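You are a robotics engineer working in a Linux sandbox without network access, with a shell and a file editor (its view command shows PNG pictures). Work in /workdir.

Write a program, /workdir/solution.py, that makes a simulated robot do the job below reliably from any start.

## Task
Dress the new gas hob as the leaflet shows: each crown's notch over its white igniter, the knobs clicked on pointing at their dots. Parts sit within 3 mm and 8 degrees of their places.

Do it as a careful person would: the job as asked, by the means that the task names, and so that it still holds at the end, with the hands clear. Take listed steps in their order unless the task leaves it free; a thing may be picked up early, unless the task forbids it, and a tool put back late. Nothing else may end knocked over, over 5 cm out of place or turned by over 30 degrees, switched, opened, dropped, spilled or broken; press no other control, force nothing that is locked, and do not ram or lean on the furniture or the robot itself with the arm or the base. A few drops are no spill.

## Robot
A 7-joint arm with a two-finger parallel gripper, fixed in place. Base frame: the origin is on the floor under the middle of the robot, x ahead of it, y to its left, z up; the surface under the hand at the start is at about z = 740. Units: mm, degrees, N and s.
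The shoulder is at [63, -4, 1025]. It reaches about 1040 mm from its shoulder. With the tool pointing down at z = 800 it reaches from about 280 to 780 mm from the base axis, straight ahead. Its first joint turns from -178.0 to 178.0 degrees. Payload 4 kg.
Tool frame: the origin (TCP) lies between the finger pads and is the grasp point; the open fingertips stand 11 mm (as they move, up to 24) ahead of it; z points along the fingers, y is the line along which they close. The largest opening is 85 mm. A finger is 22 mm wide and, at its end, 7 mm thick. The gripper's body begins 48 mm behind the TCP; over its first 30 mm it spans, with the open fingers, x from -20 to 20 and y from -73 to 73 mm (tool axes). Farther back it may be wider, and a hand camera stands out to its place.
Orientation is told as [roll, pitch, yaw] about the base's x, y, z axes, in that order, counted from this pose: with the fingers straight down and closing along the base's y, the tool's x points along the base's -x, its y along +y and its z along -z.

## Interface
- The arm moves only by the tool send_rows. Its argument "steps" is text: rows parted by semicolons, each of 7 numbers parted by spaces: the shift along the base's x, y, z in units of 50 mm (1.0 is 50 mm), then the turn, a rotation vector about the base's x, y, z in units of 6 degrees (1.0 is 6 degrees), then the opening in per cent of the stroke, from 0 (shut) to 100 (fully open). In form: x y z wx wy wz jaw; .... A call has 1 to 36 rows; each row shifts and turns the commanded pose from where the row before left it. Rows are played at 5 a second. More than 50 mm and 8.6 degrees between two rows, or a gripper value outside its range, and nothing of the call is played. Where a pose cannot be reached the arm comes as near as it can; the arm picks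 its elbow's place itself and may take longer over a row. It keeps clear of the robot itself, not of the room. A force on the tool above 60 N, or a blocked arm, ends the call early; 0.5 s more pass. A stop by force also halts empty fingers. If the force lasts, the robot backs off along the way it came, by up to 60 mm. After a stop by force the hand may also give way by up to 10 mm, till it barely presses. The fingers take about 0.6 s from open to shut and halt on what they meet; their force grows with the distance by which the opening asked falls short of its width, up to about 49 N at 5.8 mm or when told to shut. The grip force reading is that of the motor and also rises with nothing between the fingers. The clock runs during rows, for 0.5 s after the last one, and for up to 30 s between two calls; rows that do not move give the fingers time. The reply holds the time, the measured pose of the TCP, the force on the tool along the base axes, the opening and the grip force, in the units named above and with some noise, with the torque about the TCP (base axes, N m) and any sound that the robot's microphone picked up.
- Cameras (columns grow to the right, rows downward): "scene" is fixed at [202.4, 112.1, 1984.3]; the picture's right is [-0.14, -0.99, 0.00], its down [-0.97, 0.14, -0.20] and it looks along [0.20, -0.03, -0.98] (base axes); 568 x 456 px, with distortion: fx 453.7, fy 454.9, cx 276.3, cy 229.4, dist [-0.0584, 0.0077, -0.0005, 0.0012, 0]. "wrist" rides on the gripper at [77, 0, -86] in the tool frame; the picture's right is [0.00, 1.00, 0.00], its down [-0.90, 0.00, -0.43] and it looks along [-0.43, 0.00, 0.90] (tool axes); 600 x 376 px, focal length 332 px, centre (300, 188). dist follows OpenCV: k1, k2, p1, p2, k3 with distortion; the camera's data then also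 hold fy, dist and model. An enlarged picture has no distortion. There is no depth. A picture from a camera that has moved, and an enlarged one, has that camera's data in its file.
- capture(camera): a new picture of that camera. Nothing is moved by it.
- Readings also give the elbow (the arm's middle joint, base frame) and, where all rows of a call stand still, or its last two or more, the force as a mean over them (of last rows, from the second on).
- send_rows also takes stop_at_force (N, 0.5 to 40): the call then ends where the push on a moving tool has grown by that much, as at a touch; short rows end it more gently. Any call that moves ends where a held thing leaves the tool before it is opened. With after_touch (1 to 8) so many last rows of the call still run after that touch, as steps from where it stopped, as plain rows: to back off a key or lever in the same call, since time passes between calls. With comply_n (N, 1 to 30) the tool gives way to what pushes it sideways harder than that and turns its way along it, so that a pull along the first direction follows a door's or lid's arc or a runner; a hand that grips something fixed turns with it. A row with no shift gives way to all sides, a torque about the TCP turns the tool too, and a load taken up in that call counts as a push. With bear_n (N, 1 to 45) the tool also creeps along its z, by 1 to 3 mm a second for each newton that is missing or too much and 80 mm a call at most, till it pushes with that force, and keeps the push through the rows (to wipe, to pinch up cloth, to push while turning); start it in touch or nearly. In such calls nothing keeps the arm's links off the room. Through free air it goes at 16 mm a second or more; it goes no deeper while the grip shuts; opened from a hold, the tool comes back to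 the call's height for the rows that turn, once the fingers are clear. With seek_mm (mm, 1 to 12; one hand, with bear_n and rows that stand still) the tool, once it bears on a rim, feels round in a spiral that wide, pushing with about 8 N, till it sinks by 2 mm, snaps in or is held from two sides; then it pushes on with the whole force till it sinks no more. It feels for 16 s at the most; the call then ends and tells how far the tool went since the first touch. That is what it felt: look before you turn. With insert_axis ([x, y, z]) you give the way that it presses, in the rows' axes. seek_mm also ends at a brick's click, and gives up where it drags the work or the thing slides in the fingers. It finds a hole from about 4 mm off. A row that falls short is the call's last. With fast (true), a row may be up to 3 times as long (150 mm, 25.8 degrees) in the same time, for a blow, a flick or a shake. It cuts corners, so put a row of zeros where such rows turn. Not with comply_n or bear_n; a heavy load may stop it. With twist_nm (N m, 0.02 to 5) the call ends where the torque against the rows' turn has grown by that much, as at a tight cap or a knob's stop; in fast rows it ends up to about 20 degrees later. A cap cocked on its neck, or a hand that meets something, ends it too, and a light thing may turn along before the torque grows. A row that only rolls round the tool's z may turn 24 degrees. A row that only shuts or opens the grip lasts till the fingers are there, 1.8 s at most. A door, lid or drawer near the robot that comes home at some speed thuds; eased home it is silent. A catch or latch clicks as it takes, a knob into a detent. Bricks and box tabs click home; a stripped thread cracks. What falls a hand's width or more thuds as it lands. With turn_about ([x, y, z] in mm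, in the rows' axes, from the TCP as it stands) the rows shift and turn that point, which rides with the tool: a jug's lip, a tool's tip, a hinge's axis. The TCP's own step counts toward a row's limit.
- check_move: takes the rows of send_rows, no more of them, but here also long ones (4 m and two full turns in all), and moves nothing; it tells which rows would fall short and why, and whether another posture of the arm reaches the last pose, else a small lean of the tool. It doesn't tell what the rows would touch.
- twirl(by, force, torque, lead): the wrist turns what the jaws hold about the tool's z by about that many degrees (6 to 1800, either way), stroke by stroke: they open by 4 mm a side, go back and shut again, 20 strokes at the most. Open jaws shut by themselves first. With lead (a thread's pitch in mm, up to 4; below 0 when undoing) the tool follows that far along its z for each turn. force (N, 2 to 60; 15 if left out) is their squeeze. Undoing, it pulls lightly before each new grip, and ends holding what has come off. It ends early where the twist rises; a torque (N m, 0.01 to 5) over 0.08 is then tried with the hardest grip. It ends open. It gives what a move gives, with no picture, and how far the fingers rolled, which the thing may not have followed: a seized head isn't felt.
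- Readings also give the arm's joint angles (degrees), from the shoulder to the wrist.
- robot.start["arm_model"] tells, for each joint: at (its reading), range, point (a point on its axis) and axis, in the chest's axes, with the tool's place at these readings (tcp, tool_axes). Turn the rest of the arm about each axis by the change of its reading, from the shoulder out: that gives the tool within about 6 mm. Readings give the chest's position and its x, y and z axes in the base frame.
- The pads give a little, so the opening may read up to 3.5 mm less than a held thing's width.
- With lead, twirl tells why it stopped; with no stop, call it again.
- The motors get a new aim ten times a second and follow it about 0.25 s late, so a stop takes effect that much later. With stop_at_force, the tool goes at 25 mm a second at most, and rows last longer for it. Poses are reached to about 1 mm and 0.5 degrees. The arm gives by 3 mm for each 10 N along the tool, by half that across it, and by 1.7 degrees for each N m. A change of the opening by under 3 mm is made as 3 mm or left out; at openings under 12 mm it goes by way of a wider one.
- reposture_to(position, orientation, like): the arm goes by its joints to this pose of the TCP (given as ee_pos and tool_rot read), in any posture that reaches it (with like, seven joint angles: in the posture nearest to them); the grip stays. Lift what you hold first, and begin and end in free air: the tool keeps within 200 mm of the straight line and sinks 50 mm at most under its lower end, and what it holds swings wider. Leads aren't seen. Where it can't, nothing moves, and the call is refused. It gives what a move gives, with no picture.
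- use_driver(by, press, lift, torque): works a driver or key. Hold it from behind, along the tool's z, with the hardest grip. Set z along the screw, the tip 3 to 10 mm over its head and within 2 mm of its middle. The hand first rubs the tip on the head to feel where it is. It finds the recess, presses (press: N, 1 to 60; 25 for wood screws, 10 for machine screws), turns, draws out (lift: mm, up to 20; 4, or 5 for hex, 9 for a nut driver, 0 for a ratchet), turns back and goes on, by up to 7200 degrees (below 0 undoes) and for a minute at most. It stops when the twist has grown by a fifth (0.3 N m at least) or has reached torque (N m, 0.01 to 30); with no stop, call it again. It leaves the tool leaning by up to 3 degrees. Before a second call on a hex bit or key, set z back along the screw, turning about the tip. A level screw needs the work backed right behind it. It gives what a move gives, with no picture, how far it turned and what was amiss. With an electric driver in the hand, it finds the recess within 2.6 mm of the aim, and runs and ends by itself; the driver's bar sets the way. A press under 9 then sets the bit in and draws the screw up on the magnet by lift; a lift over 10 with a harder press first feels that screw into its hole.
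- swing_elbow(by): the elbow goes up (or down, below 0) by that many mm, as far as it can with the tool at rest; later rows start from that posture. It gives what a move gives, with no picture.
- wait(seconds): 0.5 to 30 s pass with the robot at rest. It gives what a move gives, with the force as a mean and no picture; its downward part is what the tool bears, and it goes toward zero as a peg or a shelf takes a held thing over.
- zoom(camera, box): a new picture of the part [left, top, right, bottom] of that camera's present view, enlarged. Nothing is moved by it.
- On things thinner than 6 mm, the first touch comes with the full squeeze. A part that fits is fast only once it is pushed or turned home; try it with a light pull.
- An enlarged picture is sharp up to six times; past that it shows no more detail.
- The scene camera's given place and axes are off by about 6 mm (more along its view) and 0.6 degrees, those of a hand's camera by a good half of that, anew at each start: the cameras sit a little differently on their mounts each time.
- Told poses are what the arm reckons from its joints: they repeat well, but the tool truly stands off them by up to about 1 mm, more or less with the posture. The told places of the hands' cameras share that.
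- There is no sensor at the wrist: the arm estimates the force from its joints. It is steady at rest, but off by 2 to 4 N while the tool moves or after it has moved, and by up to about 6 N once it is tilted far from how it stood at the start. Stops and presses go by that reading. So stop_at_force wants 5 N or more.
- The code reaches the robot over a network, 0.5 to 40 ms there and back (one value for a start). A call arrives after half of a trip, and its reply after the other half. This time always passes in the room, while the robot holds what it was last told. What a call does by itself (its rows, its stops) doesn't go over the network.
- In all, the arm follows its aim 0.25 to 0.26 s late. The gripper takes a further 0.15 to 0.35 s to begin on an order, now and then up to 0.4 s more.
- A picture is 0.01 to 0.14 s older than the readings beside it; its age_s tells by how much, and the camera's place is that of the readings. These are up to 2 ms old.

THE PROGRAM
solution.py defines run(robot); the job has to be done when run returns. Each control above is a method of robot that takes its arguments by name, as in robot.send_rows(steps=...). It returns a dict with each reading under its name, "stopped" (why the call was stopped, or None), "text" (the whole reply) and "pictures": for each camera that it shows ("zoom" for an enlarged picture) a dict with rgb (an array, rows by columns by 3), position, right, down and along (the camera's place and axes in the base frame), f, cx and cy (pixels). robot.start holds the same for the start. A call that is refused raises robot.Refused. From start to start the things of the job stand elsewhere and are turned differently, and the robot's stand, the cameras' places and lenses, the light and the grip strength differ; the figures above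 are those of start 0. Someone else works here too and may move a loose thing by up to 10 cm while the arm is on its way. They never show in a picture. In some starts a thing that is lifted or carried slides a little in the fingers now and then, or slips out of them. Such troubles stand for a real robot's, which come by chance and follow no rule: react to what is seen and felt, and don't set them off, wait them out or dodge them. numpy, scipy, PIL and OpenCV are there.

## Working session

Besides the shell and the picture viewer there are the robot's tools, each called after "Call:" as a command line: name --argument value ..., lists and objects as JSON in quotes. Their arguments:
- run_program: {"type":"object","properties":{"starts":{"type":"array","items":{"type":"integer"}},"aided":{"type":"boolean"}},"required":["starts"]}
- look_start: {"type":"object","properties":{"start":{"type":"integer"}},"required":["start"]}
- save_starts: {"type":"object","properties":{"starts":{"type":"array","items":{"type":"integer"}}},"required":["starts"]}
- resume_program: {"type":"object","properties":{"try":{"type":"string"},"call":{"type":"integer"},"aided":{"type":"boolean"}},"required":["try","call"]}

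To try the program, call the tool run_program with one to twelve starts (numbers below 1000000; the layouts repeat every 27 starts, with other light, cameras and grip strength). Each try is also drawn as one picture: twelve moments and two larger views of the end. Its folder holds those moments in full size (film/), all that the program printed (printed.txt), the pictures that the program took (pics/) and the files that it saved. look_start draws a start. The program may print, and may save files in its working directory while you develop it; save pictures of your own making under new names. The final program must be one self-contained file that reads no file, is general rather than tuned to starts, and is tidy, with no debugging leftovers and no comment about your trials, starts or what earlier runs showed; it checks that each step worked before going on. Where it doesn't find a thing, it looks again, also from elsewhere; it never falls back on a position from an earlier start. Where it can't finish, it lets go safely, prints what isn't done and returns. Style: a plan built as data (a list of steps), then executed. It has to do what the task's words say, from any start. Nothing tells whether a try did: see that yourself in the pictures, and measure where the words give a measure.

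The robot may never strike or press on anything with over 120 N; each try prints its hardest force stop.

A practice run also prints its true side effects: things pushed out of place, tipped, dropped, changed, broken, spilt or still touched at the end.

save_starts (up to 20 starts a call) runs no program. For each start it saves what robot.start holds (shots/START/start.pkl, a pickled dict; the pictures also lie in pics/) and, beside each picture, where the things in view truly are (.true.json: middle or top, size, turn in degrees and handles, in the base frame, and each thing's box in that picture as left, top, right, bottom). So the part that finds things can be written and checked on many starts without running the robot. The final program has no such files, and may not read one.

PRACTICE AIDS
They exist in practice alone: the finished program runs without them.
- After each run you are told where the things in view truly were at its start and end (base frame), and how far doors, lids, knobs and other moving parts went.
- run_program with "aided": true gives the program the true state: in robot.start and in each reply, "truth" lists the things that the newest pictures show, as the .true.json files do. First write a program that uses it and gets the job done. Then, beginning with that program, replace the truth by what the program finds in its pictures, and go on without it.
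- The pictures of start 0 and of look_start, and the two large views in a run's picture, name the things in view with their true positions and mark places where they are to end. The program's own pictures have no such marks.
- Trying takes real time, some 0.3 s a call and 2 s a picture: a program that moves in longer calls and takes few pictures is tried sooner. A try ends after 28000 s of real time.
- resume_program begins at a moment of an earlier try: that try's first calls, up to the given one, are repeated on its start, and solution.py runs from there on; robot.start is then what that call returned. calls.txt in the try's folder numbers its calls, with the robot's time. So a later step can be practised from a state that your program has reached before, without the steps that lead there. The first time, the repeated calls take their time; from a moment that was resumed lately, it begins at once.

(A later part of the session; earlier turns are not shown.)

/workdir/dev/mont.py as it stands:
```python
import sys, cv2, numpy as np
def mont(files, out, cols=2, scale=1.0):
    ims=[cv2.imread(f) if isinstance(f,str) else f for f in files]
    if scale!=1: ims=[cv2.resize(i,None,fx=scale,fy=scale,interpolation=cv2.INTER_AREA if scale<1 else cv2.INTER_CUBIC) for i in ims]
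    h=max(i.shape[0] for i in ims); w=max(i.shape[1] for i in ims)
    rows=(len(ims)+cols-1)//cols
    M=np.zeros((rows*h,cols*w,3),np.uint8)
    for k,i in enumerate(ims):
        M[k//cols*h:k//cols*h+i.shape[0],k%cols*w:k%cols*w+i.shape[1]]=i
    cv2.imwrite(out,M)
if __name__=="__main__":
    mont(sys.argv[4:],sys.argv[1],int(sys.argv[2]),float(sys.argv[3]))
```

```bash
cd /workdir && cat src/d_find.py
```

```text
# ---------------------------------------------------------------- finding things

class TopView:
    """A picture laid onto a level plane, as a field of edge directions."""

    def __init__(self, picture, z, step):
        height, width = picture.free.shape
        rays = np.c_[(corners((0, 0, 0), (width, height, 0))[::2, :2] - picture.centre) / picture.f, np.ones(4)]
        rays, eye = rays @ picture.pose[:3, :3].T, picture.pose[:3, 3]
        reach = np.clip(rays[:, :2] / np.maximum(-rays[:, 2:], 0.05) * (eye[2] - z), -750, 750)
        self.origin, self.z, self.step = eye[:2] + reach.min(0), z, step
        columns, rows = np.meshgrid(*(np.arange(0, span, step) for span in np.ptp(reach, axis=0) + 3 * step))
        pixels = picture.project(np.dstack([columns + self.origin[0], rows + self.origin[1], np.full(rows.shape, z)]))
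        blur = max(0.3, 0.4 * step * picture.f / (eye[2] - z))
        values = sample(cv2.GaussianBlur(picture.log, (0, 0), blur), pixels)
        grey = values.mean(2, keepdims=True)
        values = np.dstack([grey, values - grey])
        dx, dy = (cv2.Sobel(values, cv2.CV_32F, *order) / 4 for order in ((1, 0), (0, 1)))
        seen = cv2.erode(picture.shows(pixels).astype(np.uint8), np.ones((3, 3), np.uint8))
        scale = seen / ((dx * dx + dy * dy).sum(2) + (2 * EDGE_CONTRAST) ** 2)
        self.field = [(dx * dx - dy * dy).sum(2) * scale, 2 * (dx * dy).sum(2) * scale]

    def match(self, points, tangents):
        """How well these edge points fit at each place, from -1 to 1."""
        half = int(abs(points[:, :2]).max() / self.step) + 2
        cells = np.rint(points[:, :2] / self.step).astype(int) + half
        angle = 2 * np.arctan2(tangents[:, 1], tangents[:, 0])
        total = 0
        for layer, weights in zip(self.field, (np.cos(angle), np.sin(angle))):
            kernel = np.zeros((2 * half + 1, 2 * half + 1), np.float32)
            np.add.at(kernel, (cells[:, 1], cells[:, 0]), -weights / len(points))
            total = total + cv2.filter2D(layer, -1, kernel, borderType=cv2.BORDER_CONSTANT)
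        return total

    def spot(self, pattern, least, most, yaws=(0,)):
        """The poses of the best matches of a flat pattern, best first."""
        maps = np.array([self.match(apply(turn(z=yaw), pattern.points), apply(turn(z=yaw), pattern.tangents))
                         for yaw in yaws])
        best = maps.max(0)
        rows, columns = np.nonzero((best > least) & (best == cv2.dilate(best, np.ones((13, 13), np.uint8))))
        order = np.argsort(-best[rows, columns])[:most]
        return [shift(*(self.origin + self.step * np.array([column, row])), self.z)
                @ turn(z=yaws[maps[:, row, column].argmax()]) for row, column in zip(rows[order], columns[order])]


def settle(pictures, shape, pose, doubt, slacks):
    """Fits a shape's pose; doubt is for shifts along and turns about its own axes."""
    def view(picture):
        return picture, shape, lambda x: inverse(picture.pose) @ pose @ nudge(x)
    x, score, count = fit([view(picture) for picture in pictures], np.maximum(doubt, 1e-3), slacks)
    return pose @ nudge(x), score if count >= 20 else 0.0


def find_hob(picture, plate):
    """The hob's pose, from two of its burners, or None."""
    top = TopView(picture, plate + 10, 1.8)
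    rings = {size: top.spot(circles(0, radius + 3, radius - 8), 0.2, 5) for size, radius in CROWN_RADII.items()}
    guesses = []
    for left, right in (("large", "medium"), ("large", "small"), ("small", "medium")):
        for first, second in itertools.product(rings[left], rings[right]):
            way, spacing = (second - first)[:2, 3], BURNERS[right][0] - BURNERS[left][0]
            pose = ((first + second) / 2 @ turn(z=math.degrees(math.atan2(way[1], way[0])))
                    @ shift(-BURNERS[left][0] - spacing / 2, -BURNERS[left][1], -10))
            if abs(np.linalg.norm(way) / spacing - 1) < 0.07 and abs(wrap(heading(pose) + 90 - azimuth(pose[:3, 3]))) < 80:
                guesses.append(settle([picture], HOB, pose, (8, 8, 15, 0.3, 0.3, 2), (6, 3, 1.5, 0.8)))
    pose, score = max(guesses, key=lambda guess: guess[1], default=(None, 0))
    return shift(*pose[:3, 3]) @ turn(z=heading(pose)) if score > 0.42 else None


def calibrate(pictures, hob, height_doubt):
    """The hob's pose and the wrist camera's true seat, from views of the hob from several sides."""
    def view(picture):
        return picture, HOB, lambda x: inverse(picture.told @ nudge(x[6:])) @ hob @ nudge(x)
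    doubt = (6, 6, height_doubt, 0.03, 0.03, 1, 4, 4, 4, 0.5, 0.5, 0.5)
    x, score, _ = fit([view(picture) for picture in pictures], doubt, (5, 3, 2, 1, 0.6, 0.4))
    return hob @ nudge(x), nudge(x[6:]), score


def tones(picture, points):
    """Brightness and warmth (red over blue) at these points, as logarithms; NaN where they are hidden."""
    pixels = picture.project(points)
    values = np.where(picture.shows(pixels)[..., None], sample(picture.log, pixels), np.nan)
    return values.mean(-1), values[..., 0] - values[..., 2]


def middle(values):
    values = values[np.isfinite(values)]
    return float(np.median(values)) if values.size else 0.0


def find_leaflet(pictures, table):
    """The leaflet's pose, from where its pale front meets the warm table, or None."""
    half, depth, height = LEAFLET
    along, up = np.linspace(-0.95, 0.95, 14) * half, np.linspace(0.02, 0.3, 5)
    rim = np.vstack([np.c_[along, 0 * along, 0 * along]]
                    + [np.c_[side * half + 0 * up, up * depth, up * height] for side in (-1, 1)])
    inward = np.repeat([[0, depth / height, 1], [1, 0, 0], [-1, 0, 0]], [14, 5, 5], axis=0)
    places = np.array(np.meshgrid(np.arange(-420, 420, 7), np.arange(170, 520, 5), 0)).reshape(3, -1).T
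    best = (0.0, None)
    for yaw in range(-30, 31, 2):
        gain = 0
        for picture in pictures:
            inside, outside = (tones(picture, apply(table, places[:, None] + apply(turn(z=yaw), rim + side * inward)))
                               for side in (7, -7))
            gain = np.fmax(gain, np.clip(outside[1] - inside[1], 0, 0.2) * (inside[0] > outside[0] - 0.3))
        gain = gain.mean(1) / 0.2
        if gain.max() > best[0]:
            best = (gain.max(), table @ shift(*places[gain.argmax()]) @ turn(z=yaw))
    return best[1] if best[0] > 0.7 else None


def mark_heading(pictures, kind, pose, trust=0.0):
    """The pose turned to where the edges of a crown's notch or a knob's pointer show, and how clearly they do.

    trust is the head start of the pose's own heading.
    """
    yaws = np.arange(-180, 180, 2)
    poses = [pose @ turn(z=yaw) for yaw in yaws]
    points, ahead = (np.array([apply(each, kind.mark.points + run * kind.mark.tangents) for each in poses])
                     for run in (0, 0.1))
    evidence = trust * np.exp(-(yaws / 8) ** 2)
    for picture in pictures:
        pixels = picture.project(points)
        along = picture.project(ahead) - pixels
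        size = max(0.9, 0.4 * picture.f / np.linalg.norm((picture.pose - pose)[:3, 3]))
        along *= size / np.linalg.norm(along, axis=2, keepdims=True)
        steps = [sample(picture.log, pixels + way) - sample(picture.log, pixels - way)
                 for way in (along[..., ::-1] * [1, -1], along)]
        sharp = np.linalg.norm(steps[0], axis=2) - np.linalg.norm(steps[1], axis=2)
        evidence += (np.tanh(sharp / 0.09) * picture.shows(pixels)).mean(1) / len(pictures)
    return poses[evidence.argmax()], evidence.max()


@dataclass(eq=False)
class Part:
    kind: Kind
    pose: np.ndarray
    belief: float = 1.0
    fitted: bool = False

    def overlaps(self, other):
        reach = sum(min(part.kind.radius, 60) for part in (self, other))
        return np.linalg.norm((self.pose - other.pose)[:2, 3]) < 0.8 * reach


class Scene:
    """What is known of the worktop: the hob, the leaflet and the parts."""

    def __init__(self, hob, pictures):
        self.hob, self.table, self.parts = hob, hob @ shift(z=-PLATE_HEIGHT), []
        self.leaflet = find_leaflet(pictures, self.table)
        band = apply(self.table, [(x, y, 0) for x in range(-440, 441, 20) for y in (215, 245, 275)])
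        self.tone = [middle(values) for values in np.hstack([tones(picture, band) for picture in pictures])]

    def solids(self, without=None):
        solids = hob_solids(self.hob) + [Solid.post(shift(*SHOULDER[:2]), 70, SHOULDER[2] + 60)]
        if self.leaflet is not None:
            solids.append(leaflet_solid(self.leaflet))
        return solids + [solid for part in self.parts if part is not without for solid in part.kind.solids(part.pose)]

    def over_hob(self, point):
        return bool((abs(apply(inverse(self.hob), point)[:2]) < PLATE_HALF).all())

    def loose(self, kind):
        return [part for part in self.parts if part.kind is kind and not part.fitted]

    def looks_like(self, pictures, kind, pose):
        light, warmth = np.hstack([tones(picture, apply(pose, kind.face)) for picture in pictures])
        return COLOURS[kind.family](middle(light) - self.tone[0], middle(warmth) - self.tone[1])

    def examine(self, pictures, kind, pose):
        """The part of this kind that lies near the pose, or None."""
        pictures = [picture for picture in pictures if picture.sees(kind, pose) > 0.45]
        if not pictures or not self.looks_like(pictures, kind, pose):
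            return None
        pose, belief = settle(pictures, kind.shape, pose, (4, 4, 0, 0, 0, 3 * (kind is SUPPORT)), (3, 1.5, 0.8))
        if belief < (0.55 if kind is SUPPORT else 0.42):
            return None
        if kind.mark:
            pose, evidence = mark_heading(pictures, kind, pose)
            belief = belief + 0.3 if evidence > 0.3 else 0
        around = np.hstack([tones(picture, apply(pose, ring(min(kind.radius + 12, 60), 0)))[1] for picture in pictures])
        on_table = (around > self.tone[1] - 0.2).sum() > 0.3 * np.isfinite(around).sum()
        return Part(kind, pose, belief) if belief and (on_table or self.over_hob(pose[:3, 3])) else None

    def guesses(self, picture, kind, level):
        """Poses at which something with this kind's outline seems to stand on the table or the hob."""
        z, large = kind.pattern.points[0, 2], kind is SUPPORT
        top = TopView(picture, level[2, 3] + z, 3 if large else 1.6)
        for pose in top.spot(kind.pattern, 0.2, 8, range(0, 90, 3) if large else (0,)):
            pose = pose @ shift(z=-z)
            sight = np.linspace(pose[:3, 3], picture.pose[:3, 3], 20)
            hidden = self.leaflet is not None and leaflet_solid(self.leaflet).clearance(sight) < 0
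            burner = min(math.dist(apply(inverse(self.hob), pose[:3, 3])[:2], at) for at in BURNERS.values()) < 15
            if self.over_hob(pose[:3, 3]) == (level is self.hob) and not hidden and not burner:
                yield pose

    def scan(self, pictures, on_hob=()):
        """Brings the loose parts up to date; the kinds in on_hob are also sought on the hob's plate."""
        found = []
        for kind, level in [(kind, self.table) for kind in KINDS] + [(kind, self.hob) for kind in on_hob]:
            if sum(part.fitted for part in self.parts if part.kind is kind) == kind.count:
                continue
            tried = []
            for picture in pictures:
                for pose in self.guesses(picture, kind, level):
                    if all(np.linalg.norm((pose - other)[:3, 3]) > 5 for other in tried):
                        tried.append(pose)
            found += filter(None, (self.examine(pictures, kind, pose) for pose in tried))
        unseen = [part for part in self.parts if not part.fitted]
        self.parts = [part for part in self.parts if part.fitted]
        found.sort(key=lambda part: -part.belief)
        unseen.sort(key=lambda part: max(picture.sees(part.kind, part.pose) for picture in pictures))
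        for part in found + unseen:
            if (sum(other.kind is part.kind for other in self.parts) < part.kind.count
                    and not any(part.overlaps(other) for other in self.parts)):
                self.parts.append(part)
        return [part for part in found if part in self.parts]
```

```bash
cd /workdir && cat src/e_arm.py src/f_grip.py
```

```text
# ---------------------------------------------------------------- the arm

SHOULDER = np.array([60.0, 0.0, 1025.0])
UPPER_ARM, FOREARM, HAND = 420.8, 314.4, 309.5
STROKE = 85.3
DOWN = frame(rotation=np.diag([-1.0, 1.0, -1.0]))
CAMERA, CAMERA_LINE = np.array([76.8, 0.0, -86.1]), np.array([-0.429, 0.0, 0.903])


class Trouble(Exception):
    """Something didn't work as planned."""


class Lost(Trouble):
    """A part isn't where it was thought to be; it is likely near the given point."""

    def __init__(self, text, near):
        super().__init__(text)
        self.near = near


def attitude(yaw, tilt=0.0):
    """Fingers down, tipped by tilt toward the camera's side."""
    return turn(z=yaw) @ turn(y=tilt) @ DOWN


def azimuth(point):
    return math.degrees(math.atan2(point[1] - SHOULDER[1], point[0] - SHOULDER[0]))


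def distance_out(point):
    return math.hypot(point[0] - SHOULDER[0], point[1] - SHOULDER[1])


def twist(tool):
    """The hand's turn away from the middle of its range, where the camera is on the far side."""
    return wrap(heading(tool @ DOWN) - azimuth(tool[:3, 3]) - 180)


def posture(tool, spare=0.0):
    """Joint angles for this pose with the elbow up, or None if it is out of comfortable reach."""
    wrist = tool[:3, 3] - HAND * tool[:3, 2] - SHOULDER
    span = np.linalg.norm(wrist)
    if not 255 + spare < span < 731 - spare or abs(twist(tool)) > 165 - spare:
        return None
    elbow = math.acos((span ** 2 - UPPER_ARM ** 2 - FOREARM ** 2) / (2 * UPPER_ARM * FOREARM))
    rise = math.asin(wrist[2] / span) + math.atan2(FOREARM * math.sin(elbow), UPPER_ARM + FOREARM * math.cos(elbow))
    swing, pitch, elbow = math.degrees(math.atan2(wrist[1], wrist[0])), 90 - math.degrees(rise), math.degrees(elbow)
    hand = (turn(y=-pitch - elbow) @ turn(z=-swing) @ tool @ turn(z=180))[:3, :3]
    roll, bend, spin = np.degrees([math.atan2(hand[1, 2], hand[0, 2]), math.acos(np.clip(hand[2, 2], -1, 1)),
                                   math.atan2(hand[2, 1], -hand[2, 0])])
    if not 12 < bend < 114 - spare / 2 or abs(roll) > 100 or abs(swing) > 150:
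        return None
    return [swing, pitch, 0.0, elbow, float(-roll), float(bend), float(-spin)]


@lru_cache
def hand_points(width):
    """Points on the fingers, the gripper, the camera and the wrist, in the tool frame."""
    def grid(xs, ys, zs):
        return np.array(np.meshgrid(xs, ys, zs)).reshape(3, -1).T
    tip, half = tip_reach(width), width / 2
    side = np.vstack([grid(np.linspace(-11, 11, 5), [half, half + 7], tip - np.array([0, 6, 14, 24, 38])),
                      grid([-7, 0, 7], [half + 15], tip - np.array([7, 16, 26, 38])),
                      grid([-20, -7, 7, 20], [half + 10, half + 21, half + 32], tip - np.array([44, 58, 74])),
                      grid([-20, 0, 20], [0, 20, 40, 62], [-48, -78]),
                      grid([45, 65, 85, 105], [8, 26], [-68, -92, -116])])
    wrist = [ring(radius, z, 12) for radius, z in ((42, -85), (46, -115), (72, -145), (72, -185), (50, -230),
                                                   (55, -280), (55, -330))]
    return np.vstack([side, side * [1, -1, 1], *wrist])


def between(start, goal, share, arc=False):
    """The pose this share of the way along a straight line, or an arc about the shoulder."""
    position = start[:3, 3] + share * (goal[:3, 3] - start[:3, 3])
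    spin = 0.0
    if arc:
        swing = azimuth(goal[:3, 3]) - azimuth(start[:3, 3])
        spin = twist(goal) - twist(start) + swing
        out = distance_out(start[:3, 3]) * (1 - share) + distance_out(goal[:3, 3]) * share
        position[:2] = SHOULDER[:2] + apply(turn(z=azimuth(start[:3, 3]) + share * swing), (out, 0, 0))[:2]
    rest = Rotation.from_matrix((inverse(start) @ turn(z=-spin) @ goal)[:3, :3]).as_rotvec(degrees=True)
    return frame(position, (turn(z=share * spin) @ start @ turn(*(share * rest)))[:3, :3])


def gap(start, goal):
    """The shift and the rotation vector from one pose to another."""
    return (goal[:3, 3] - start[:3, 3],
            Rotation.from_matrix(goal[:3, :3] @ start[:3, :3].T).as_rotvec(degrees=True))


def leg(start, goal, pace, arc=False, ease=True):
    """Poses for the rows of one leg, at most pace mm and 8 degrees apart, easing in and out."""
    marks = [between(start, goal, share, arc) for share in np.linspace(0, 1, 7)]
    steps = [gap(a, b) for a, b in zip(marks, marks[1:])]
    rows = 6 * max(max(np.linalg.norm(move) / pace, np.linalg.norm(spin) / 8) for move, spin in steps)
    if rows < 1e-6:
        return []
    count = math.ceil(rows + (2 if ease and rows > 0.4 else 0))
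    speeds = np.minimum(np.minimum(np.arange(count), np.arange(count)[::-1]) + 1, 3) if ease else np.ones(count)
    return [between(start, goal, share, arc) for share in np.cumsum(speeds) / speeds.sum()]


class Arm:
    def __init__(self, robot):
        self.robot, self.jaw, self.sounds = robot, 100.0, ""
        self.read(robot.start)
        camera = camera_pose(robot.start["pictures"]["wrist"])
        self.bias = shift(*(apply(self.pose, CAMERA) - camera[:3, 3]))      # from the pictures' frame to the readings'
        self.from_camera = inverse(self.bias @ camera) @ self.pose
        self.mount = np.eye(4)      # the wrist camera's true pose in its told one

    def read(self, reply):
        rotation = Rotation.from_euler("xyz", reply["tool_rot"], degrees=True).as_matrix()
        self.state, self.width = reply, reply["grip_width"]
        self.sounds += str(reply.get("heard", ""))
        self.pose = frame(reply["ee_pos"], rotation) @ DOWN

    def play(self, poses, **options):
        """Leads the tool through the poses; returns why it stopped early, if it did."""
        rows = []
        for start, goal in zip([self.pose] + poses, poses):
            move, spin = gap(start, goal)
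            rows.append(" ".join(f"{value:.4f}" for value in (*move / 50, *spin / 6, self.jaw)))
        for batch in np.array_split(rows, math.ceil(len(rows) / 36)):
            self.read(self.robot.send_rows(steps=";".join(batch), **options))
            if self.state["stopped"]:
                return self.state["stopped"]
        return None

    def line(self, goal, pace=30.0):
        return self.play(leg(self.pose, goal, pace) + [goal])

    def feel(self, goal, force, pace=4.0):
        """Moves straight until the push has grown by force; tells whether it was stopped."""
        return self.play(leg(self.pose, goal, pace, ease=False), stop_at_force=force) is not None

    def seek(self):
        """Feels round on a rim until the held part sinks in."""
        self.play([self.pose] * 3, bear_n=12, seek_mm=3, insert_axis=[0, 0, -1])

    def press(self, travel):
        """Pushes straight down, by at most travel, until something snaps; then eases off."""
        start, resting = self.pose[2, 3], self.state["force"][2]
        for _ in range(12):
            push = self.state["force"][2] - resting
            if "snap" in self.sounds or push > 50 or start - self.pose[2, 3] > travel:
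                break
            self.play([shift(z=-2.5 if push < 40 else -1.5) @ self.pose])
        self.play([shift(z=max(0.1, (self.state["force"][2] - resting) / 3)) @ self.pose])

    def open(self, width):
        self.jaw = float(np.clip(100 * width / STROKE, 0, 100))
        self.play([self.pose])

    def square_up(self):
        """Brings the elbow back up and the wrist into the middle of its range, at the same place."""
        tool, joints = self.pose, self.state["joint angles"]
        if abs(twist(tool)) > 120:
            tool = shift(*tool[:3, 3]) @ attitude(azimuth(tool[:3, 3]) + 180 + math.copysign(100, joints[6]))
        elif abs(joints[2]) < 30:
            return
        like = posture(tool)
        if like is not None:
            angles = Rotation.from_matrix((tool @ DOWN)[:3, :3]).as_euler("xyz", degrees=True)
            try:
                self.read(self.robot.reposture_to(position=tool[:3, 3].tolist(), orientation=angles.tolist(), like=like))
            except self.robot.Refused:
                pass

    def picture(self):
        raw = self.robot.capture(camera="wrist")["pictures"]["wrist"]
        self.pose = self.bias @ camera_pose(raw) @ self.from_camera
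        return Picture(raw, self.pose, self.width, self.mount, self.bias)

    def close_up(self, whole, points):
        """An enlarged picture of these points, which the whole picture from this pose shows."""
        size = np.array(whole.rgb.shape[1::-1], float)
        pixels = np.clip(whole.project(points), 0, size)
        half = size / 2 * np.clip(((np.ptp(pixels, axis=0) + 16) / size).max(), 1 / 5, 1)
        middle = np.clip((pixels.min(0) + pixels.max(0)) / 2, half, size - half)
        reply = self.robot.zoom(camera="wrist", box=[int(round(v)) for v in (*(middle - half), *(middle + half))])
        return Picture(reply["pictures"]["zoom"], self.pose, self.width, self.mount, self.bias)


def camera_over(point, distance, yaw, tilt):
    """The tool pose from which the wrist camera looks at the point."""
    pose = attitude(yaw, tilt)
    return shift(*(np.asarray(point) - apply(pose, CAMERA + distance * CAMERA_LINE))) @ pose


# ---------------------------------------------------------------- choosing grips and ways

RISE = 65.0     # the hand comes down onto a part, and leaves it, over this height
PARKING = [shift(x, y) for x, y in ((205, -95), (-205, -95), (89, 46), (-89, 46))]     # bare spots of the hob
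STEEPEST = {"crown": 24, "cap": 48, "bezel": 48, "knob": 8, "support": 48}    # the tilt with which a part is fitted


@dataclass(eq=False)
class Grip:
    """A way to hold a part: the tool's yaw and tilt in the part's frame."""
    kind: Kind
    yaw: float
    tilt: float

    @property
    def opening(self):
        return self.kind.width + (20 if self.kind is SUPPORT else 13)

    @cached_property
    def tool(self):
        """The tool's pose in the part's frame; a tilted pad's low corner just passes the part's axis."""
        angle, tip = math.radians(self.tilt), tip_reach(self.kind.width)
        if self.kind is SUPPORT:
            corner, short = 0.0, 34.0
        else:
            corner, short = 11.0, min(11 * math.cos(angle), 1.2 / max(math.tan(angle), 1e-6))
        return (turn(z=self.yaw) @ shift(short, 0, self.kind.hold_above) @ attitude(0, self.tilt)
                @ shift(corner, 0, -tip))


def grips(kind, heading_now):
    """All grips on a part, leaving out those with a finger on a crown's notch."""
    if kind is SUPPORT:
        yaws = range(0, 360, 90)
    else:
        yaws = [yaw for yaw in np.arange(0, 360, 10) - (0 if kind.mark else heading_now)
                if kind.family != "crown" or abs(wrap(yaw, 180)) > 35]
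    return [Grip(kind, yaw, tilt) for tilt in (0, 8, 16, 24, 32, 40, 48) for yaw in yaws]


def strain(tool, opening, solids):
    """How awkward it is to bring the hand straight down to this pose; infinite if it can't be done."""
    joints = posture(tool, 8)
    if joints is None or posture(shift(z=RISE) @ tool, 2) is None:
        return math.inf
    hand = apply(tool, hand_points(opening))
    room = clearance(np.vstack([hand, hand + [0, 0, 6], hand + [0, 0, 25]]), solids)
    if room < 1:
        return math.inf
    return abs(twist(tool)) / 12 + abs(joints[4]) / 15 + max(0, 14 - room) ** 2 / 3


def least(options, floor, cost):
    """The option with the lowest cost, and that cost; floor(option) is a cheap lower bound."""
    best = (None, math.inf)
    for option in sorted(options, key=floor):
        if floor(option) >= best[1]:
            break
        best = min(best, (option, cost(option)), key=lambda pair: pair[1])
    return best


def turned_copies(pose, period):
    return [pose @ turn(z=yaw) for yaw in np.arange(0, 360, period or 15)]


def best_landing(grip, places, solids):
    """The place at which a part in this grip is most easily set down, and the strain."""
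    return least(places, lambda pose: abs(twist(pose @ grip.tool)) / 12,
                 lambda pose: strain(pose @ grip.tool, grip.opening, solids))


def best_grip(part, places, solids, landing_solids, steepest):
    """The easiest grip that lifts the part and sets it down at one of the places, and its cost."""
    def floor(grip):
        return grip.tilt / 2 + abs(twist(part.pose @ grip.tool)) / 12

    def cost(grip):
        lifting = grip.tilt / 2 + strain(part.pose @ grip.tool, grip.opening, solids)
        return lifting + (lifting < math.inf and best_landing(grip, places, landing_solids)[1])
    return least([grip for grip in grips(part.kind, heading(part.pose)) if grip.tilt <= steepest], floor, cost)


def route(start, goal, body, solids, pace):
    """Row poses from start to goal: directly, or else up, across and down, as low as is clear."""
    low, fallback = max(start[2, 3], goal[2, 3]), None
    for top in [None, *np.arange(low, max(low + 1, 1250), 20)]:
        up, over = (pose if top is None else shift(z=top - pose[2, 3]) @ pose for pose in (start, goal))
        across = leg(up, over, 12, arc=True, ease=False)
        ends = min(clearance(apply(pose, body), solids) for pose in (start, goal))
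        margin = min(16, max(8, ends - 1))
        if all(clearance(apply(pose, body), solids) > margin for pose in across):
            poses = leg(start, up, pace) + leg(up, over, pace, arc=True) + leg(over, goal, pace) + [goal]
            if all(posture(pose) is not None for pose in across[1::3]):
                return poses
            fallback = fallback or poses
    if fallback is None:
        raise Trouble("there is no clear way")
    return fallback


def viewpoint(point, distance, solids, twists=(0, 30, -30, 60, -60), tilts=(25, 33, 41, 49, 57, 15)):
    """A reachable, free tool pose from which the camera looks at the point, or None."""
    for turned, tilt in itertools.product(twists, tilts):
        tool = camera_over(point, distance, azimuth(point) + 180 + turned, tilt)
        if posture(tool, 6) is not None and clearance(apply(tool, hand_points(STROKE)), solids) > 25:
            return tool
    return None
```

```bash
cd /workdir && cat src/g_job.py; cat dev/hook.py dev/rep.py dev/show.py dev/common.py
```

```text
# ---------------------------------------------------------------- the job

@dataclass(eq=False)
class Seat:
    """A part's place in the hob's frame, and the height above it at which the part first meets the hob."""
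    kind: Kind
    pose: np.ndarray
    mouth: float

    def places(self, hob):
        return turned_copies(hob @ self.pose, self.kind.period)


class Fitter:
    def __init__(self, robot):
        self.arm, self.scene = Arm(robot), None
        self.held, self.grip, self.hold = None, None, None      # the part in the hand; hold is its pose in the tool frame
        self.vacated, self.fitted = [], {}

    # ---- moving and looking

    def travel(self, goal):
        arm = self.arm
        body = hand_points(max(arm.width, arm.jaw * STROKE / 100))
        if self.held:
            body = np.vstack([body, apply(self.hold, self.held.kind.outline())])
        solids = self.scene.solids(self.held) if self.scene else []
        stopped = arm.play(route(arm.pose, goal, body, solids, 30 if self.held else 46))
        self.check_hold()
        if stopped:
            raise Trouble(f"the arm was stopped on its way ({stopped})")

    def rise(self, height=RISE):
        self.arm.line(shift(z=height) @ self.arm.pose, 20)

    def look_at(self, point, distance, **choices):
        """A picture of the point from above, in a list that is empty if there is no way to take it."""
        tool = viewpoint(point, distance, self.scene.solids() if self.scene else [], **choices)
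        if tool is None:
            return []
        self.arm.jaw = 100.0
        self.travel(tool)
        self.arm.square_up()
        return [self.arm.picture()]

    def overview(self, hob, turned=0):
        """Pictures of the table left of, behind and right of the hob."""
        return [picture for x, y, tilt in ((-380, 130, 28), (0, 300, 38), (430, 70, 25))
                for picture in self.look_at(apply(hob, (x, y, -PLATE_HEIGHT)), 600, twists=(turned, 0),
                                            tilts=(tilt, 36, 44, 52))]

    def touch(self, point):
        """The height at which the shut fingertips meet the surface near this point."""
        arm, tool = self.arm, shift(*point) @ shift(z=tip_reach(0)) @ attitude(azimuth(point) + 180)
        arm.jaw = 0.0
        self.travel(shift(z=RISE) @ tool)
        arm.line(shift(z=18) @ tool)
        touched = arm.feel(shift(z=-12) @ tool, 7, 2.0)
        height = arm.pose[2, 3] - tip_reach(0) - 0.3
        self.rise(120)
        return height if touched else None

    def survey(self):
        """Finds the hob, the camera's true seat, the leaflet and the loose parts."""
        arm, hob = self.arm, None
        self.rise(max(0.0, 1120 - arm.pose[2, 3]))
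        arm.square_up()
        for out, swing in itertools.product((480, 600), (0, 35, -35, 70, -70, 105, -105)):
            for picture in self.look_at(apply(shift(*SHOULDER[:2]) @ turn(z=swing), (out, 0, TABLE)), 600):
                hob = find_hob(picture, TABLE + PLATE_HEIGHT)
            if hob is not None:
                break
        else:
            raise Trouble("the hob is nowhere to be seen")
        wide = self.overview(hob)
        near = [picture for turned, tilt in ((-85, 12), (0, 8), (85, 12))
                for picture in self.look_at(apply(hob, (0, 20, 0)), 350, twists=(turned,), tilts=(tilt, 0, 25))]
        hob, mount, score = calibrate(wide + near, hob, 10)
        if score < 0.4:
            raise Trouble("the hob's pictures don't agree")
        height = self.touch(apply(hob, (89, 46, 0)))
        if height is not None and abs(height - hob[2, 3]) < 4:
            hob, mount, _ = calibrate(wide + near, shift(z=height - hob[2, 3]) @ hob, 0.05)
        note('hob', hob[:3, 3], heading(hob), 'touch', height, 'mount', mount[:3, 3], score)
        arm.mount = mount
        for picture in wide:
            picture.pose = picture.told @ mount
        self.scene = Scene(hob, wide)
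        self.scene.scan(wide)
        note('parts', len(self.scene.parts), 'leaflet', self.scene.leaflet is not None)

    def search(self, kind, near=None):
        """Looks for a missing part: first around a point, then all over, from other sides too."""
        scene = self.scene
        sweeps = [lambda: self.look_at(near, 420)] if near is not None else []
        sweeps += [lambda turned=turned: self.overview(scene.hob, turned) + self.look_at(scene.hob[:3, 3], 480)
                   for turned in (0, 50, -50)]
        for sweep in sweeps:
            pictures = sweep()
            if pictures and any(part.kind is kind for part in scene.scan(pictures, [kind])):
                return
        if not scene.loose(kind):
            raise Trouble(f"no loose {kind.name} is to be seen")

    def sight(self, kind, pose, doubt, slacks, marked=True):
        """Measures a part that is near this pose; returns its pose, the fit's score and the whole picture."""
        whole = self.arm.picture()
        close = self.arm.close_up(whole, apply(pose, kind.outline() * [1.25, 1.25, 1]))
        pose, score = settle([close], kind.shape, pose, (*doubt, 3 * (kind is SUPPORT)), slacks)
        if kind.mark and marked:
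            pose, evidence = mark_heading([close], kind, pose, 0.3 if self.held else 0.1)
            note('   mark', evidence)
            pose, _ = settle([close], kind.mark, pose, (0, 0, 0, 0, 0, 2), (0.5, 0.25))
            score *= evidence > 0.3
        return pose, score, whole

    def hob_in(self, picture, *others):
        """The hob's pose as this picture shows it, which takes out the arm's own small errors."""
        for kind, pose in [(part.kind, part.pose) for part in self.scene.parts if part.fitted] + list(others):
            for lump in kind.lumps():
                picture.hide(apply(pose, lump))
        below = frame(picture.tool[:3, 3] * [1, 1, 0] + [0, 0, self.scene.hob[2, 3]])

        def place(x):
            return inverse(picture.pose) @ below @ nudge([*x[:3], 0, 0, x[3]]) @ inverse(below) @ self.scene.hob
        x, score, count = fit([(picture, HOB, place)], (0.8, 0.8, 0.3, 0.15), (1.2, 0.7, 0.4))
        note('   hob_in', x, score, count)
        return picture.pose @ place(x) if score > 0.4 and count > 40 else self.scene.hob

    # ---- taking a part

    def check_hold(self):
        if self.held and self.arm.width < self.held.kind.width - 4.5:
            part, self.held = self.held, None
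            self.scene.parts.remove(part)
            raise Lost(f"the {part.kind.name} slipped out of the fingers", (self.arm.pose @ self.hold)[:3, 3])

    def spare_places(self, part):
        """Free places to put a part down: on the hob's bare plate, or where a part of its size has lain."""
        scene, kind = self.scene, part.kind
        places = [pose for radius, pose in self.vacated if radius > kind.radius - 15]
        places += [] if kind is SUPPORT else [scene.hob @ place for place in PARKING]
        solids = scene.solids(part)
        return [copy for place in places for copy in turned_copies(place, kind is SUPPORT and 90)
                if clearance(apply(place, kind.outline()), solids[scene.over_hob(place[:3, 3]):]) > 5]

    def choose(self, seat):
        """The part to take and its grip, and whether it can go straight to its seat in that grip."""
        scene, options = self.scene, []
        loose = scene.loose(seat.kind)
        for part in [part for part in loose if scene.over_hob(part.pose[:3, 3])] or loose:
            solids = scene.solids(part)
            lifting = solids[scene.over_hob(part.pose[:3, 3]):]
            grip, cost = best_grip(part, seat.places(scene.hob), lifting, solids[1:], STEEPEST[seat.kind.family])
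            options.append((cost, part, grip, True))
            if grip is None:
                grip, cost = best_grip(part, self.spare_places(part), lifting, solids[1:], 90)
                options.append((cost + 100, part, grip, False))
        cost, *choice = min(options, key=lambda option: option[0], default=[math.inf])
        if cost == math.inf:
            raise Trouble(f"no {seat.kind.name} can be gripped where it lies")
        note('choose', seat.kind.name, choice[0].pose[:3, 3], heading(choice[0].pose), choice[1].yaw, choice[1].tilt, choice[2], cost)
        return choice

    def pick(self, part, grip):
        arm, kind = self.arm, part.kind
        arm.jaw = 100 * grip.opening / STROKE
        self.travel(shift(z=RISE) @ part.pose @ grip.tool)
        pose, score, _ = self.sight(kind, part.pose, (3, 3, 0.5, 0, 0), (3, 1.5, 0.8, 0.4))
        note('pick sight', pose[:3, 3], heading(pose), score)
        if score < 0.4 or np.linalg.norm((pose - part.pose)[:3, 3]) > 8:
            self.scene.parts.remove(part)
            raise Lost(f"the {kind.name} is no longer where it was", part.pose[:3, 3])
        turned = abs(wrap(heading(pose) - heading(part.pose)))
        part.pose = pose
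        if turned > 20:
            raise Trouble(f"the {kind.name} lies turned otherwise")
        tool = pose @ grip.tool
        arm.line(shift(z=kind.height - kind.hold_above + 16) @ tool)
        if arm.feel(tool, 8):
            if arm.pose[2, 3] - tool[2, 3] > 3:
                raise Trouble(f"the fingers met something above the {kind.name}")
            arm.line(shift(z=0.7) @ arm.pose)
        arm.open(0)
        note('gripped', arm.width, gap(arm.pose, tool))
        if abs(arm.width + 1 - kind.width) > 3:
            arm.open(grip.opening)
            raise Trouble(f"the fingers didn't close on the {kind.name}")
        self.held, self.grip, self.hold, arm.sounds = part, grip, inverse(arm.pose) @ pose, ""
        self.hold[1, 3] = 0.0
        if not self.scene.over_hob(pose[:3, 3]):
            self.vacated.append((kind.radius, pose))
        self.rise(40)
        self.check_hold()

    # ---- setting it down

    def measure_hold(self, landing):
        """Finds how the part sits in the fingers; returns the landing as the same view shows it."""
        kind = self.held.kind
        for doubt, slacks in (((2, 2, 2, 2, 2), (3, 1.5, 0.8, 0.4, 0.25)), ((8, 8, 8, 8, 8), (8, 5, 3, 1.5, 0.8, 0.4))):
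            pose, score, whole = self.sight(kind, self.arm.pose @ self.hold, doubt, slacks)
            note('   hold', gap(self.arm.pose @ self.hold, pose), score)
            if score > 0.5:
                break
        if score < 0.35:
            raise Trouble(f"the {kind.name} can't be made out in the fingers")
        self.hold = inverse(self.arm.pose) @ pose
        return self.hob_in(whole, (kind, pose)) @ inverse(self.scene.hob) @ landing

    def align(self, landing, mouth):
        """Brings the held part just over its landing; returns the tool's pose for setting it down."""
        arm, kind = self.arm, self.held.kind
        for _ in range(4):
            seen = self.measure_hold(landing)
            aside, above, tipped, turned = misfit(kind, seen, arm.pose @ self.hold)
            note('   miss', aside, above, tipped, turned)
            if aside < 0.7 and above < mouth + 8 and tipped < 1.2 and turned < 0.6:
                break
            arm.line(shift(z=mouth + 5) @ seen @ inverse(self.hold), 10)
            self.check_hold()
        return seen @ inverse(self.hold)

    def insert(self, seat):
        """Lowers the held part into its seat; a part that stays on the rim is lifted and tried again."""
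        arm, kind = self.arm, seat.kind
        landing, _ = best_landing(self.grip, seat.places(self.scene.hob), self.scene.solids(self.held)[1:])
        self.travel(shift(z=seat.mouth + 22) @ landing @ inverse(self.hold))
        for trial in range(4):
            arm.feel(shift(z=-6) @ self.align(landing, seat.mouth), 12, 3)
            if trial % 2:
                arm.seek()
            self.check_hold()
            aside, above, tipped, turned = misfit(kind, self.measure_hold(landing), arm.pose @ self.hold)
            note('lowered', aside, above, tipped, turned, arm.state['force'], arm.sounds)
            if aside < 2.2 and turned < 3.5 and above + 0.8 * kind.radius * math.radians(tipped) < seat.mouth - 2:
                self.held.pose = landing
                return
            self.rise(seat.mouth + 8)
            self.check_hold()
        raise Trouble(f"the {kind.name} doesn't go into its seat")

    def let_go(self):
        part, self.held = self.held, None
        self.arm.open(part.kind.width + 13)
        self.rise()

    def put_aside(self):
        """Puts the held part down on a spare place, or failing that right where it is."""
        arm, part, depth = self.arm, self.held, 200
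        landing, _ = best_landing(self.grip, self.spare_places(part), self.scene.solids(part)[1:])
        if landing is not None:
            self.travel(shift(z=20) @ landing @ inverse(self.hold))
            depth = 35
        arm.feel(shift(z=-depth) @ arm.pose, 8)
        self.check_hold()
        part.pose = arm.pose @ self.hold
        self.let_go()

    def click_on(self, knob):
        """Presses the held knob home; if it slides in the fingers instead, the shut fingertips finish the push."""
        arm = self.arm
        arm.press(3.5)
        self.let_go()
        if "snap" not in arm.sounds:
            top = shift(*knob.pose[:3, 3]) @ shift(z=KNOB.height + tip_reach(0)) @ attitude(heading(arm.pose @ DOWN))
            arm.open(0)
            arm.line(shift(z=12) @ top)
            arm.feel(shift(z=-5) @ top, 8, 2)
            arm.press(6)
            arm.jaw = 100.0
            self.rise()
        if "snap" not in arm.sounds:
            raise Trouble("the knob doesn't click on")

    def sits_well(self, part, seat):
        """Looks at a part that has been let go; its true pose is noted if it isn't in its seat."""
        pose, score, whole = self.sight(part.kind, part.pose, (2, 2, 2, 2, 2), (3, 1.5, 0.8, 0.4), part.kind is KNOB)
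        seen = self.hob_in(whole, (part.kind, pose)) @ inverse(self.scene.hob) @ part.pose
        aside, above, tipped, turned = misfit(part.kind, seen, pose)
        note('PLACED', part.kind.name, aside, above, tipped, turned, score, self.arm.sounds)
        if score < 0.35:
            self.scene.parts.remove(part)
            raise Lost(f"the {part.kind.name} isn't in its seat", part.pose[:3, 3])
        if aside < 2.6 and above < 2.5 and tipped < 3 and turned < 6:
            return True
        part.pose = pose
        return False

    # ---- the steps

    def attempt(self, seat):
        """Tries once to bring a part into the seat; tells whether it is there."""
        scene, kind = self.scene, seat.kind
        if not scene.loose(kind):
            self.search(kind)
        point = self.choose(seat)[0].pose[:3, 3]
        for picture in self.look_at(point, 300):
            scene.scan([picture], [kind] * scene.over_hob(point))
        part, grip, direct = self.choose(seat)
        self.pick(part, grip)
        if not direct:
            self.put_aside()
            return False
        self.insert(seat)
        if kind is KNOB:
            self.click_on(part)
        else:
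            self.let_go()
        part.fitted = self.sits_well(part, seat)
        self.fitted[seat] = part
        return part.fitted

    def fit(self, seat):
        lost_near = None
        for _ in range(ATTEMPTS):
            try:
                if self.held:
                    self.put_aside()
                if lost_near is not None:
                    self.search(seat.kind, lost_near)
                lost_near = None
                if self.attempt(seat):
                    return
            except Trouble as trouble:
                print(f"{trouble}; trying again")
                note('TROUBLE', trouble)
                lost_near = trouble.near if isinstance(trouble, Lost) else None
                self.rise(40)
        raise Trouble(f"the {seat.kind.name} isn't in place after {ATTEMPTS} attempts")

    def withdraw(self):
        """Lets go of anything still held and lifts the hand clear."""
        if self.held:
            self.put_aside()
        self.look_at(self.scene.hob[:3, 3], 450)


def misfit(kind, place, pose):
    """How far a part is beside and above a place, and by how much it is tipped and turned."""
    miss = inverse(place) @ pose
    return np.hypot(*miss[:2, 3]), miss[2, 3], lean(miss), abs(heading(miss)) if kind.period else 0.0


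ATTEMPTS = 7
PLAN = [
    ("find the hob and its parts", Fitter.survey),
    *[(f"set the {size} crown on its burner, notch over the igniter", Fitter.fit, Seat(CROWNS[size], shift(*at, 1), 9))
      for size, at in BURNERS.items()],
    *[(f"lay the {size} cap on its crown", Fitter.fit, Seat(CAPS[size], shift(*at, 13.7), 6)) for size, at in BURNERS.items()],
    *[(f"lay a bezel round the {side} spindle", Fitter.fit, Seat(BEZEL, shift(*at, 0), 7)) for side, at in SPINDLES.items()],
    *[(f"click a knob onto the {side} spindle, pointing at its dot", Fitter.fit, Seat(KNOB, shift(*at, 9), 12))
      for side, at in SPINDLES.items()],
    *[(f"stand a pan support over the {size} burner", Fitter.fit, Seat(SUPPORT, shift(*at, 0), 6))
      for size, at in BURNERS.items()],
    ("draw the hand back", Fitter.withdraw),
]


def run(robot):
    fitter = Fitter(robot)
    for number, (_, action, *arguments) in enumerate(PLAN):
        try:
            action(fitter, *arguments)
        except (Trouble, robot.Refused) as trouble:
            print(f"Stopped: {trouble}. Not done: {PLAN[number][0]} ...")
            return
    print("The hob is dressed.")


import pickle as _pickle, traceback as _tb
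_LOG = []
class _Spy:
    def __init__(s, r): s.r = r; s.start = r.start; s.Refused = r.Refused; s.n = 0; s.l = r.start; s.f = open('trace.txt', 'w')
    def __getattr__(s, name):
        def call(**kw):
            s.n += 1
            r = getattr(s.r, name)(**kw)
            if name in ('capture', 'zoom'):
                pic = dict(r['pictures'][kw['camera'] if name == 'capture' else 'zoom'])
                pic['rgb'] = cv2.imencode('.png', np.ascontiguousarray(pic['rgb']))[1]
                _LOG.append(dict(tag=f'{s.n}', pic=pic, p=s.l['ee_pos'], rot=s.l['tool_rot'], w=s.l['grip_width'], truth=r.get('truth'), cam=kw['camera']))
                print(s.n, name, len(_LOG) - 1, file=s.f)
            else:
                s.l = r
                extra = {k: v for k, v in r.items() if k not in ('stopped', 'text', 'clock', 'ee_pos', 'tool_rot', 'force', 'moment', 'grip_width', 'finger_force', 'joint angles', 'elbow', 'chest position', 'chest axes', 'pictures', 'truth', "joints allow a turn about the tool's z of")}
                print(s.n, r['clock'], name[:4], kw.get('steps', '').count(';') + 1, {k: v for k, v in kw.items() if k not in ('steps', 'like', 'position', 'orientation')} or '', r['ee_pos'], r['tool_rot'], 'F', r['force'], 'w', r['grip_width'], 'q', [round(q) for q in r['joint angles']], (r['stopped'] or '')[:110], extra or '', file=s.f)
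            s.f.flush()
            return r
        return call
_run = run
def run(robot):
    global _SPY
    _SPY = _Spy(robot)
    try:
        _run(_SPY)
    finally:
        _pickle.dump(_LOG, open('log.pkl', 'wb'))
def note(*a):
    print('   #', *[np.round(x, 2).tolist() if isinstance(x, (np.ndarray, float, tuple)) else x for x in a], file=_SPY.f)
import sys,glob,re
for d in sorted(glob.glob(f'/workdir/runs/{sys.argv[1]}*')):
    L=open(d+'/trace.txt').read().split('\n'); print('==',d.split('/')[-1])
    P=[];tilts=[];low=[];slides=0
    for l in L:
        v=[float(x) for x in re.findall(r'-?\d+\.?\d*(?:e-?\d+)?',l)]
        if 'PLACED' in l:
            P.append(v[:5])
            if v[0]>1.8 or abs(v[1])>1.3 or v[2]>1.5 or v[3]>2 or v[4]<.55: print(l[:110])
        elif 'TROUBLE' in l: print(l[:150], '@call',last)
        elif '# lowered' in l:
            low.append(v[:4])
            if v[0]>1.8 or v[1]>2.5 or v[2]>1.5 or v[3]>2: print(l[:110],'@call',last)
        elif '# choose' in l: ch=l
        elif '# gripped' in l: tilts.append(ch.split()[-3]+('' if 'True' in ch else 'P'))
        elif '#    hold' in l:
            if max(map(abs,v[:3]))>2.5 or max(map(abs,v[3:6]))>3: slides+=1
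            if v[6]<.55: print(l[:110],'@call',last)
        elif '#    mark' in l and v[0]<.5: print(l,'@call',last)
        elif '# pick sight' in l and v[-1]<.55: print(l,'@call',last)
        elif '# parts' in l and ('15' not in l or 'False' in l): print(l)
        elif l[:1].isdigit():
            last=l.split()[0]
            if 'out of reach' in l or ('stopped' in l and 'as was asked' not in l) or ("'heard'" in l and 'snap' not in l): print('   ',l.split()[0],l[l.index('] ',l.index(' q ')):][:190])
    print('   placed',len(P),'lowered',len(low),'slides',slides,'tilts',' '.join(tilts),'calls',last)
from common import *
run=sys.argv[1]; idx=[int(i) for i in sys.argv[4:]]
P=loadlog(run,idx=idx)
mont([p.rgb[...,::-1].astype(np.uint8) for p in P],'/workdir/dev/a.png',int(sys.argv[2]),float(sys.argv[3]))
import glob, pickle, json, sys
for f in sorted(glob.glob('/workdir/src/*.py')): exec(compile(open(f).read(),f,'exec'))
np.set_printoptions(precision=2,suppress=True,linewidth=200)
from mont import mont
DOWN_=np.diag([-1.,1.,-1.])
def toolpose(p,rot): return frame(p,Rotation.from_euler('xyz',rot,degrees=True).as_matrix()@DOWN_)
def loadlog(run,mount=np.eye(4),idx=None):
    L=pickle.load(open(sorted(glob.glob(f'/workdir/runs/{run}*/log.pkl'),key=len)[0],'rb'))
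    out=[]
    bias=shift(*np.median([apply(toolpose(e['p'],e['rot']),CAMERA)-e['pic']['position'] for e in L],0))
    for e in (L if idx is None else [L[i] for i in idx]):
        if e['pic']['rgb'].ndim<3: e['pic']['rgb']=cv2.imdecode(e['pic']['rgb'],1)
        p=Picture(e['pic'],toolpose(e['p'],e['rot']),e['w'],mount,bias); p.tag=e['tag']; p.e=e; out.append(p)
    return out
def draw(pic,items,scale=1):
    im=np.clip(pic.rgb[...,::-1],0,255).astype(np.uint8).copy(); im[pic.free==0]//=2
    im=cv2.resize(im,None,fx=scale,fy=scale,interpolation=cv2.INTER_CUBIC)
    for shape,pose in items:
        s=Sighting(pic,shape,lambda x:inverse(pic.pose)@pose,np.zeros(1),0.3)
        for (u,v),g in zip(s.pixels,s.pull(np.zeros(1))[2]):
            cv2.circle(im,(int(((u+.5)*scale-.5)*16),int(((v+.5)*scale-.5)*16)),14,(0,255,0) if g>.3 else (0,0,255),-1,cv2.LINE_AA,4)
    return im
def heat(views,rr,zz,at=(0,0)):
    """edge response of circles (r,z); views: (pic,pose)"""
    H=np.zeros((len(zz),len(rr)))
    a=np.linspace(0,2*np.pi,90,endpoint=False)
    for pic,pose in views:
        gx=cv2.Sobel(pic.log,cv2.CV_32F,1,0)/4; gy=cv2.Sobel(pic.log,cv2.CV_32F,0,1)/4
        for i,z in enumerate(zz):
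            P=np.stack([at[0]+rr[:,None]*np.cos(a),at[1]+rr[:,None]*np.sin(a),np.full((len(rr),90),z)],-1)
            px=pic.project(apply(pose,P)); t=np.roll(px,-1,1)-np.roll(px,1,1); t/=np.linalg.norm(t,axis=-1,keepdims=True)+1e-9
            g=np.linalg.norm(sample(gx,px)*t[...,1:]-sample(gy,px)*t[...,:1],axis=-1)*pic.shows(px)
            H[i]+=np.sqrt(g).mean(1)
    return H
def peaks(H,rr,zz,n=8):
    from scipy.ndimage import maximum_filter
    ii=np.argwhere(H==maximum_filter(H,5)); ii=sorted(ii,key=lambda k:-H[k[0],k[1]])[:n]
    return ' '.join('(%.2f,%.2f:%.2f)'%(rr[j],zz[i],H[i,j]) for i,j in ii)
def dimfit(build,d,free,pv,doubt,slacks,x=None,dd=1.5):
    """pv: list of (pic, place(x)); fits x and dims"""
    d={k:v+1.234e-4*(i+1) for i,(k,v) in enumerate(d.items())}; n=len(doubt); x=np.zeros(n) if x is None else x.copy()
    prior=np.diag(np.r_[1/np.array(doubt,float)**2,np.full(len(free),1/dd**2)])
    for slack in slacks:
        S=build(d); dP=[]
        for k in free:
            S2=build({**d,k:d[k]+1e-6}); dP.append((S2.points-S.points)/1e-6)
        sts=[]
        for pic,place in pv:
            s=Sighting(pic,S,place,x,slack)
            if not len(s.points): continue
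            idx=np.array([np.flatnonzero((S.points==q).all(1))[0] for q in s.points])
            pr=lambda Q:pic.project(apply(place(x),Q),np.eye(4))
            run=pr(s.points+.1*S.tangents[idx])-s.pixels; nn=run[:,::-1]*[1,-1]/np.linalg.norm(run,axis=1,keepdims=True)
            s.slopes=np.c_[s.slopes,np.stack([((pr(s.points+1e-3*q[idx])-s.pixels)*nn).sum(1)/1e-3 for q in dP],1)]
            sts.append(s)
        ch=np.zeros(n+len(free))
        for _ in range(10):
            M=prior.copy(); v=-prior@np.r_[x,np.zeros(len(free))]
            for s in sts:
                aim,t,_=s.pull(ch); W=s.slopes.T*(t/(t+.25)/(2*s.spread[:,0])**2); M+=W@s.slopes; v+=W@aim
            ch=np.linalg.solve(M,v)
        x=x+ch[:n]
        for k,c in zip(free,ch[n:]): d[k]+=c
    return x,d,np.concatenate([s.pull(ch)[2] for s in sts]).mean()
def pd(d): print({k:round(float(v),2) for k,v in d.items()})

def calib(run):
    """mount and hob pose of a logged job run"""
    import re
    d=sorted(glob.glob(f'/workdir/runs/{run}*/trace.txt'),key=len)[0]; tr=open(d).read().split('\n')
    i=[k for k,l in enumerate(tr) if l.startswith('   # hob [')][0]
    v=[float(x) for x in re.findall(r'-?\d+\.?\d*',tr[i])]
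    n=sum(' capture ' in l for l in tr[:i])
    hob,m,_=calibrate(loadlog(run,idx=range(n-6,n)),shift(*v[:3])@turn(z=v[3]),0.05)
    return hob,m
```

```bash
cd /workdir; ls runs; ls shots; ls dev; nproc; ls runs/015*/ | head -40
```

```text
002_start0
003_start0
004_start0
005_start0
006_start0
007_start0
007_start1
007_start4
007_start7
008_start0
008_start1
008_start10
008_start11
008_start13
008_start4
008_start7
008_start8
009_start7
010_start1
011_start0
011_start10
011_start12
011_start4
011_start8
011_start9
012_start0
013_start0
014_start8
015_start1
015_start2
015_start3
015_start4
015_start5
015_start6
0
1
10
11
12
13
2
3
4
5
6
7
8
9
R.pkl
a.png
b.png
c.png
cal.pkl
cal0.pkl
common.py
hook.py
lib0.py
m1.py
m10.py
m11.py
m12.py
m2.py
m3.py
m4.py
m5.py
m6.py
m7.py
m8.py
m9.py
mont.py
reach.py
rep.py
show.py
stats.py
t1.py
t2.py
2
runs/015_start1/:
calls.txt
film
film.png
log.pkl
pics
printed.txt
solution.py
trace.txt

runs/015_start2/:
calls.txt
film
film.png
log.pkl
pics
printed.txt
solution.py
trace.txt

runs/015_start3/:
calls.txt
film
film.png
log.pkl
pics
printed.txt
solution.py
trace.txt

runs/015_start4/:
calls.txt
film
film.png
log.pkl
pics
printed.txt
solution.py
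trace.txt
```

```bash
cd /workdir && python dev/rep.py 015; ls runs/015*1*/film | head -20
```

```text
== 015_start1
   # lowered 0.37 5.47 0.36 0.0 [-0.4, -2.1, 1.2]  @call 175
   # lowered 2.03 5.86 0.8 0.0 [-1.0, -3.0, 9.4]  @call 185
   # lowered 0.44 5.55 0.09 0.0 [-0.3, -0.1, 0.8]  @call 194
   # lowered 2.7 6.31 1.53 0.0 [0.6, -3.1, 6.5]  @call 204
   # TROUBLE the bezel doesn't go into its seat @call 205
    378 ] stopped in row 6: the held thing left the tool; the commanded pose is now the measured one {'stopped in row 6': 'the held thing left the tool; the commanded pose is now the measured one'}
   # TROUBLE the pan support slipped out of the fingers @call 378
   placed 15 lowered 19 slides 3 tilts 0 0 0 0 0 0 0 0 0 0 0 8 0 0 0 16 16 calls 459
== 015_start2
   placed 15 lowered 15 slides 0 tilts 0 0 0 0 16 24 0 0 0 0 0 8 0 8 0 calls 398
== 015_start3
   # TROUBLE the fingers didn't close on the bezel @call 198
   placed 15 lowered 15 slides 0 tilts 0 0 0 0 0 0 0 0 0 8 0 0 24P 8 0 8 0 calls 445
== 015_start4
   # PLACED large cap 1.1 -1.34 0.09 0.0 0.88 
   placed 15 lowered 15 slides 0 tilts 0 0 0 0 0 0 0 0 0 0 0 0 0 16 16 calls 382
== 015_start5
   # pick sight [217.8, -354.67, 739.76] 0.0 0.32 @call 116
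   # TROUBLE the small cap is no longer where it was @call 116
   placed 15 lowered 15 slides 3 tilts 0 0 0 0 16 0 0 0 0 0 0 32P 16P 0 0 8 0 calls 433
== 015_start6
   # PLACED small cap 0.56 2.36 0.92 0.0 0.72 
    145 ] stopped in row 5: the held thing left the tool; the commanded pose is now the measured one {'stopped in row 5': 'the held thing left the tool; the commanded pose is now the measured one'}
   # TROUBLE the medium cap slipped out of the fingers @call 145
    202 ] stopped in row 8: the held thing left the tool; the commanded pose is now the measured one {'heard': 'thud', 'stopped in row 8': 'the held thing left the tool; the commanded pose is now th
   # TROUBLE the bezel slipped out of the fingers @call 202
   placed 11 lowered 11 slides 0 tilts 0 0 0 0 32 8 8 0 0 0 0 0 0 32P 32P 32P 32P 32P 32P 32P calls 394
00_0s.png
01_28s.png
02_56s.png
03_81s.png
04_108s.png
05_144s.png
06_197s.png
07_249s.png
08_321s.png
09_405s.png
10_511s.png
11_617s.png
```

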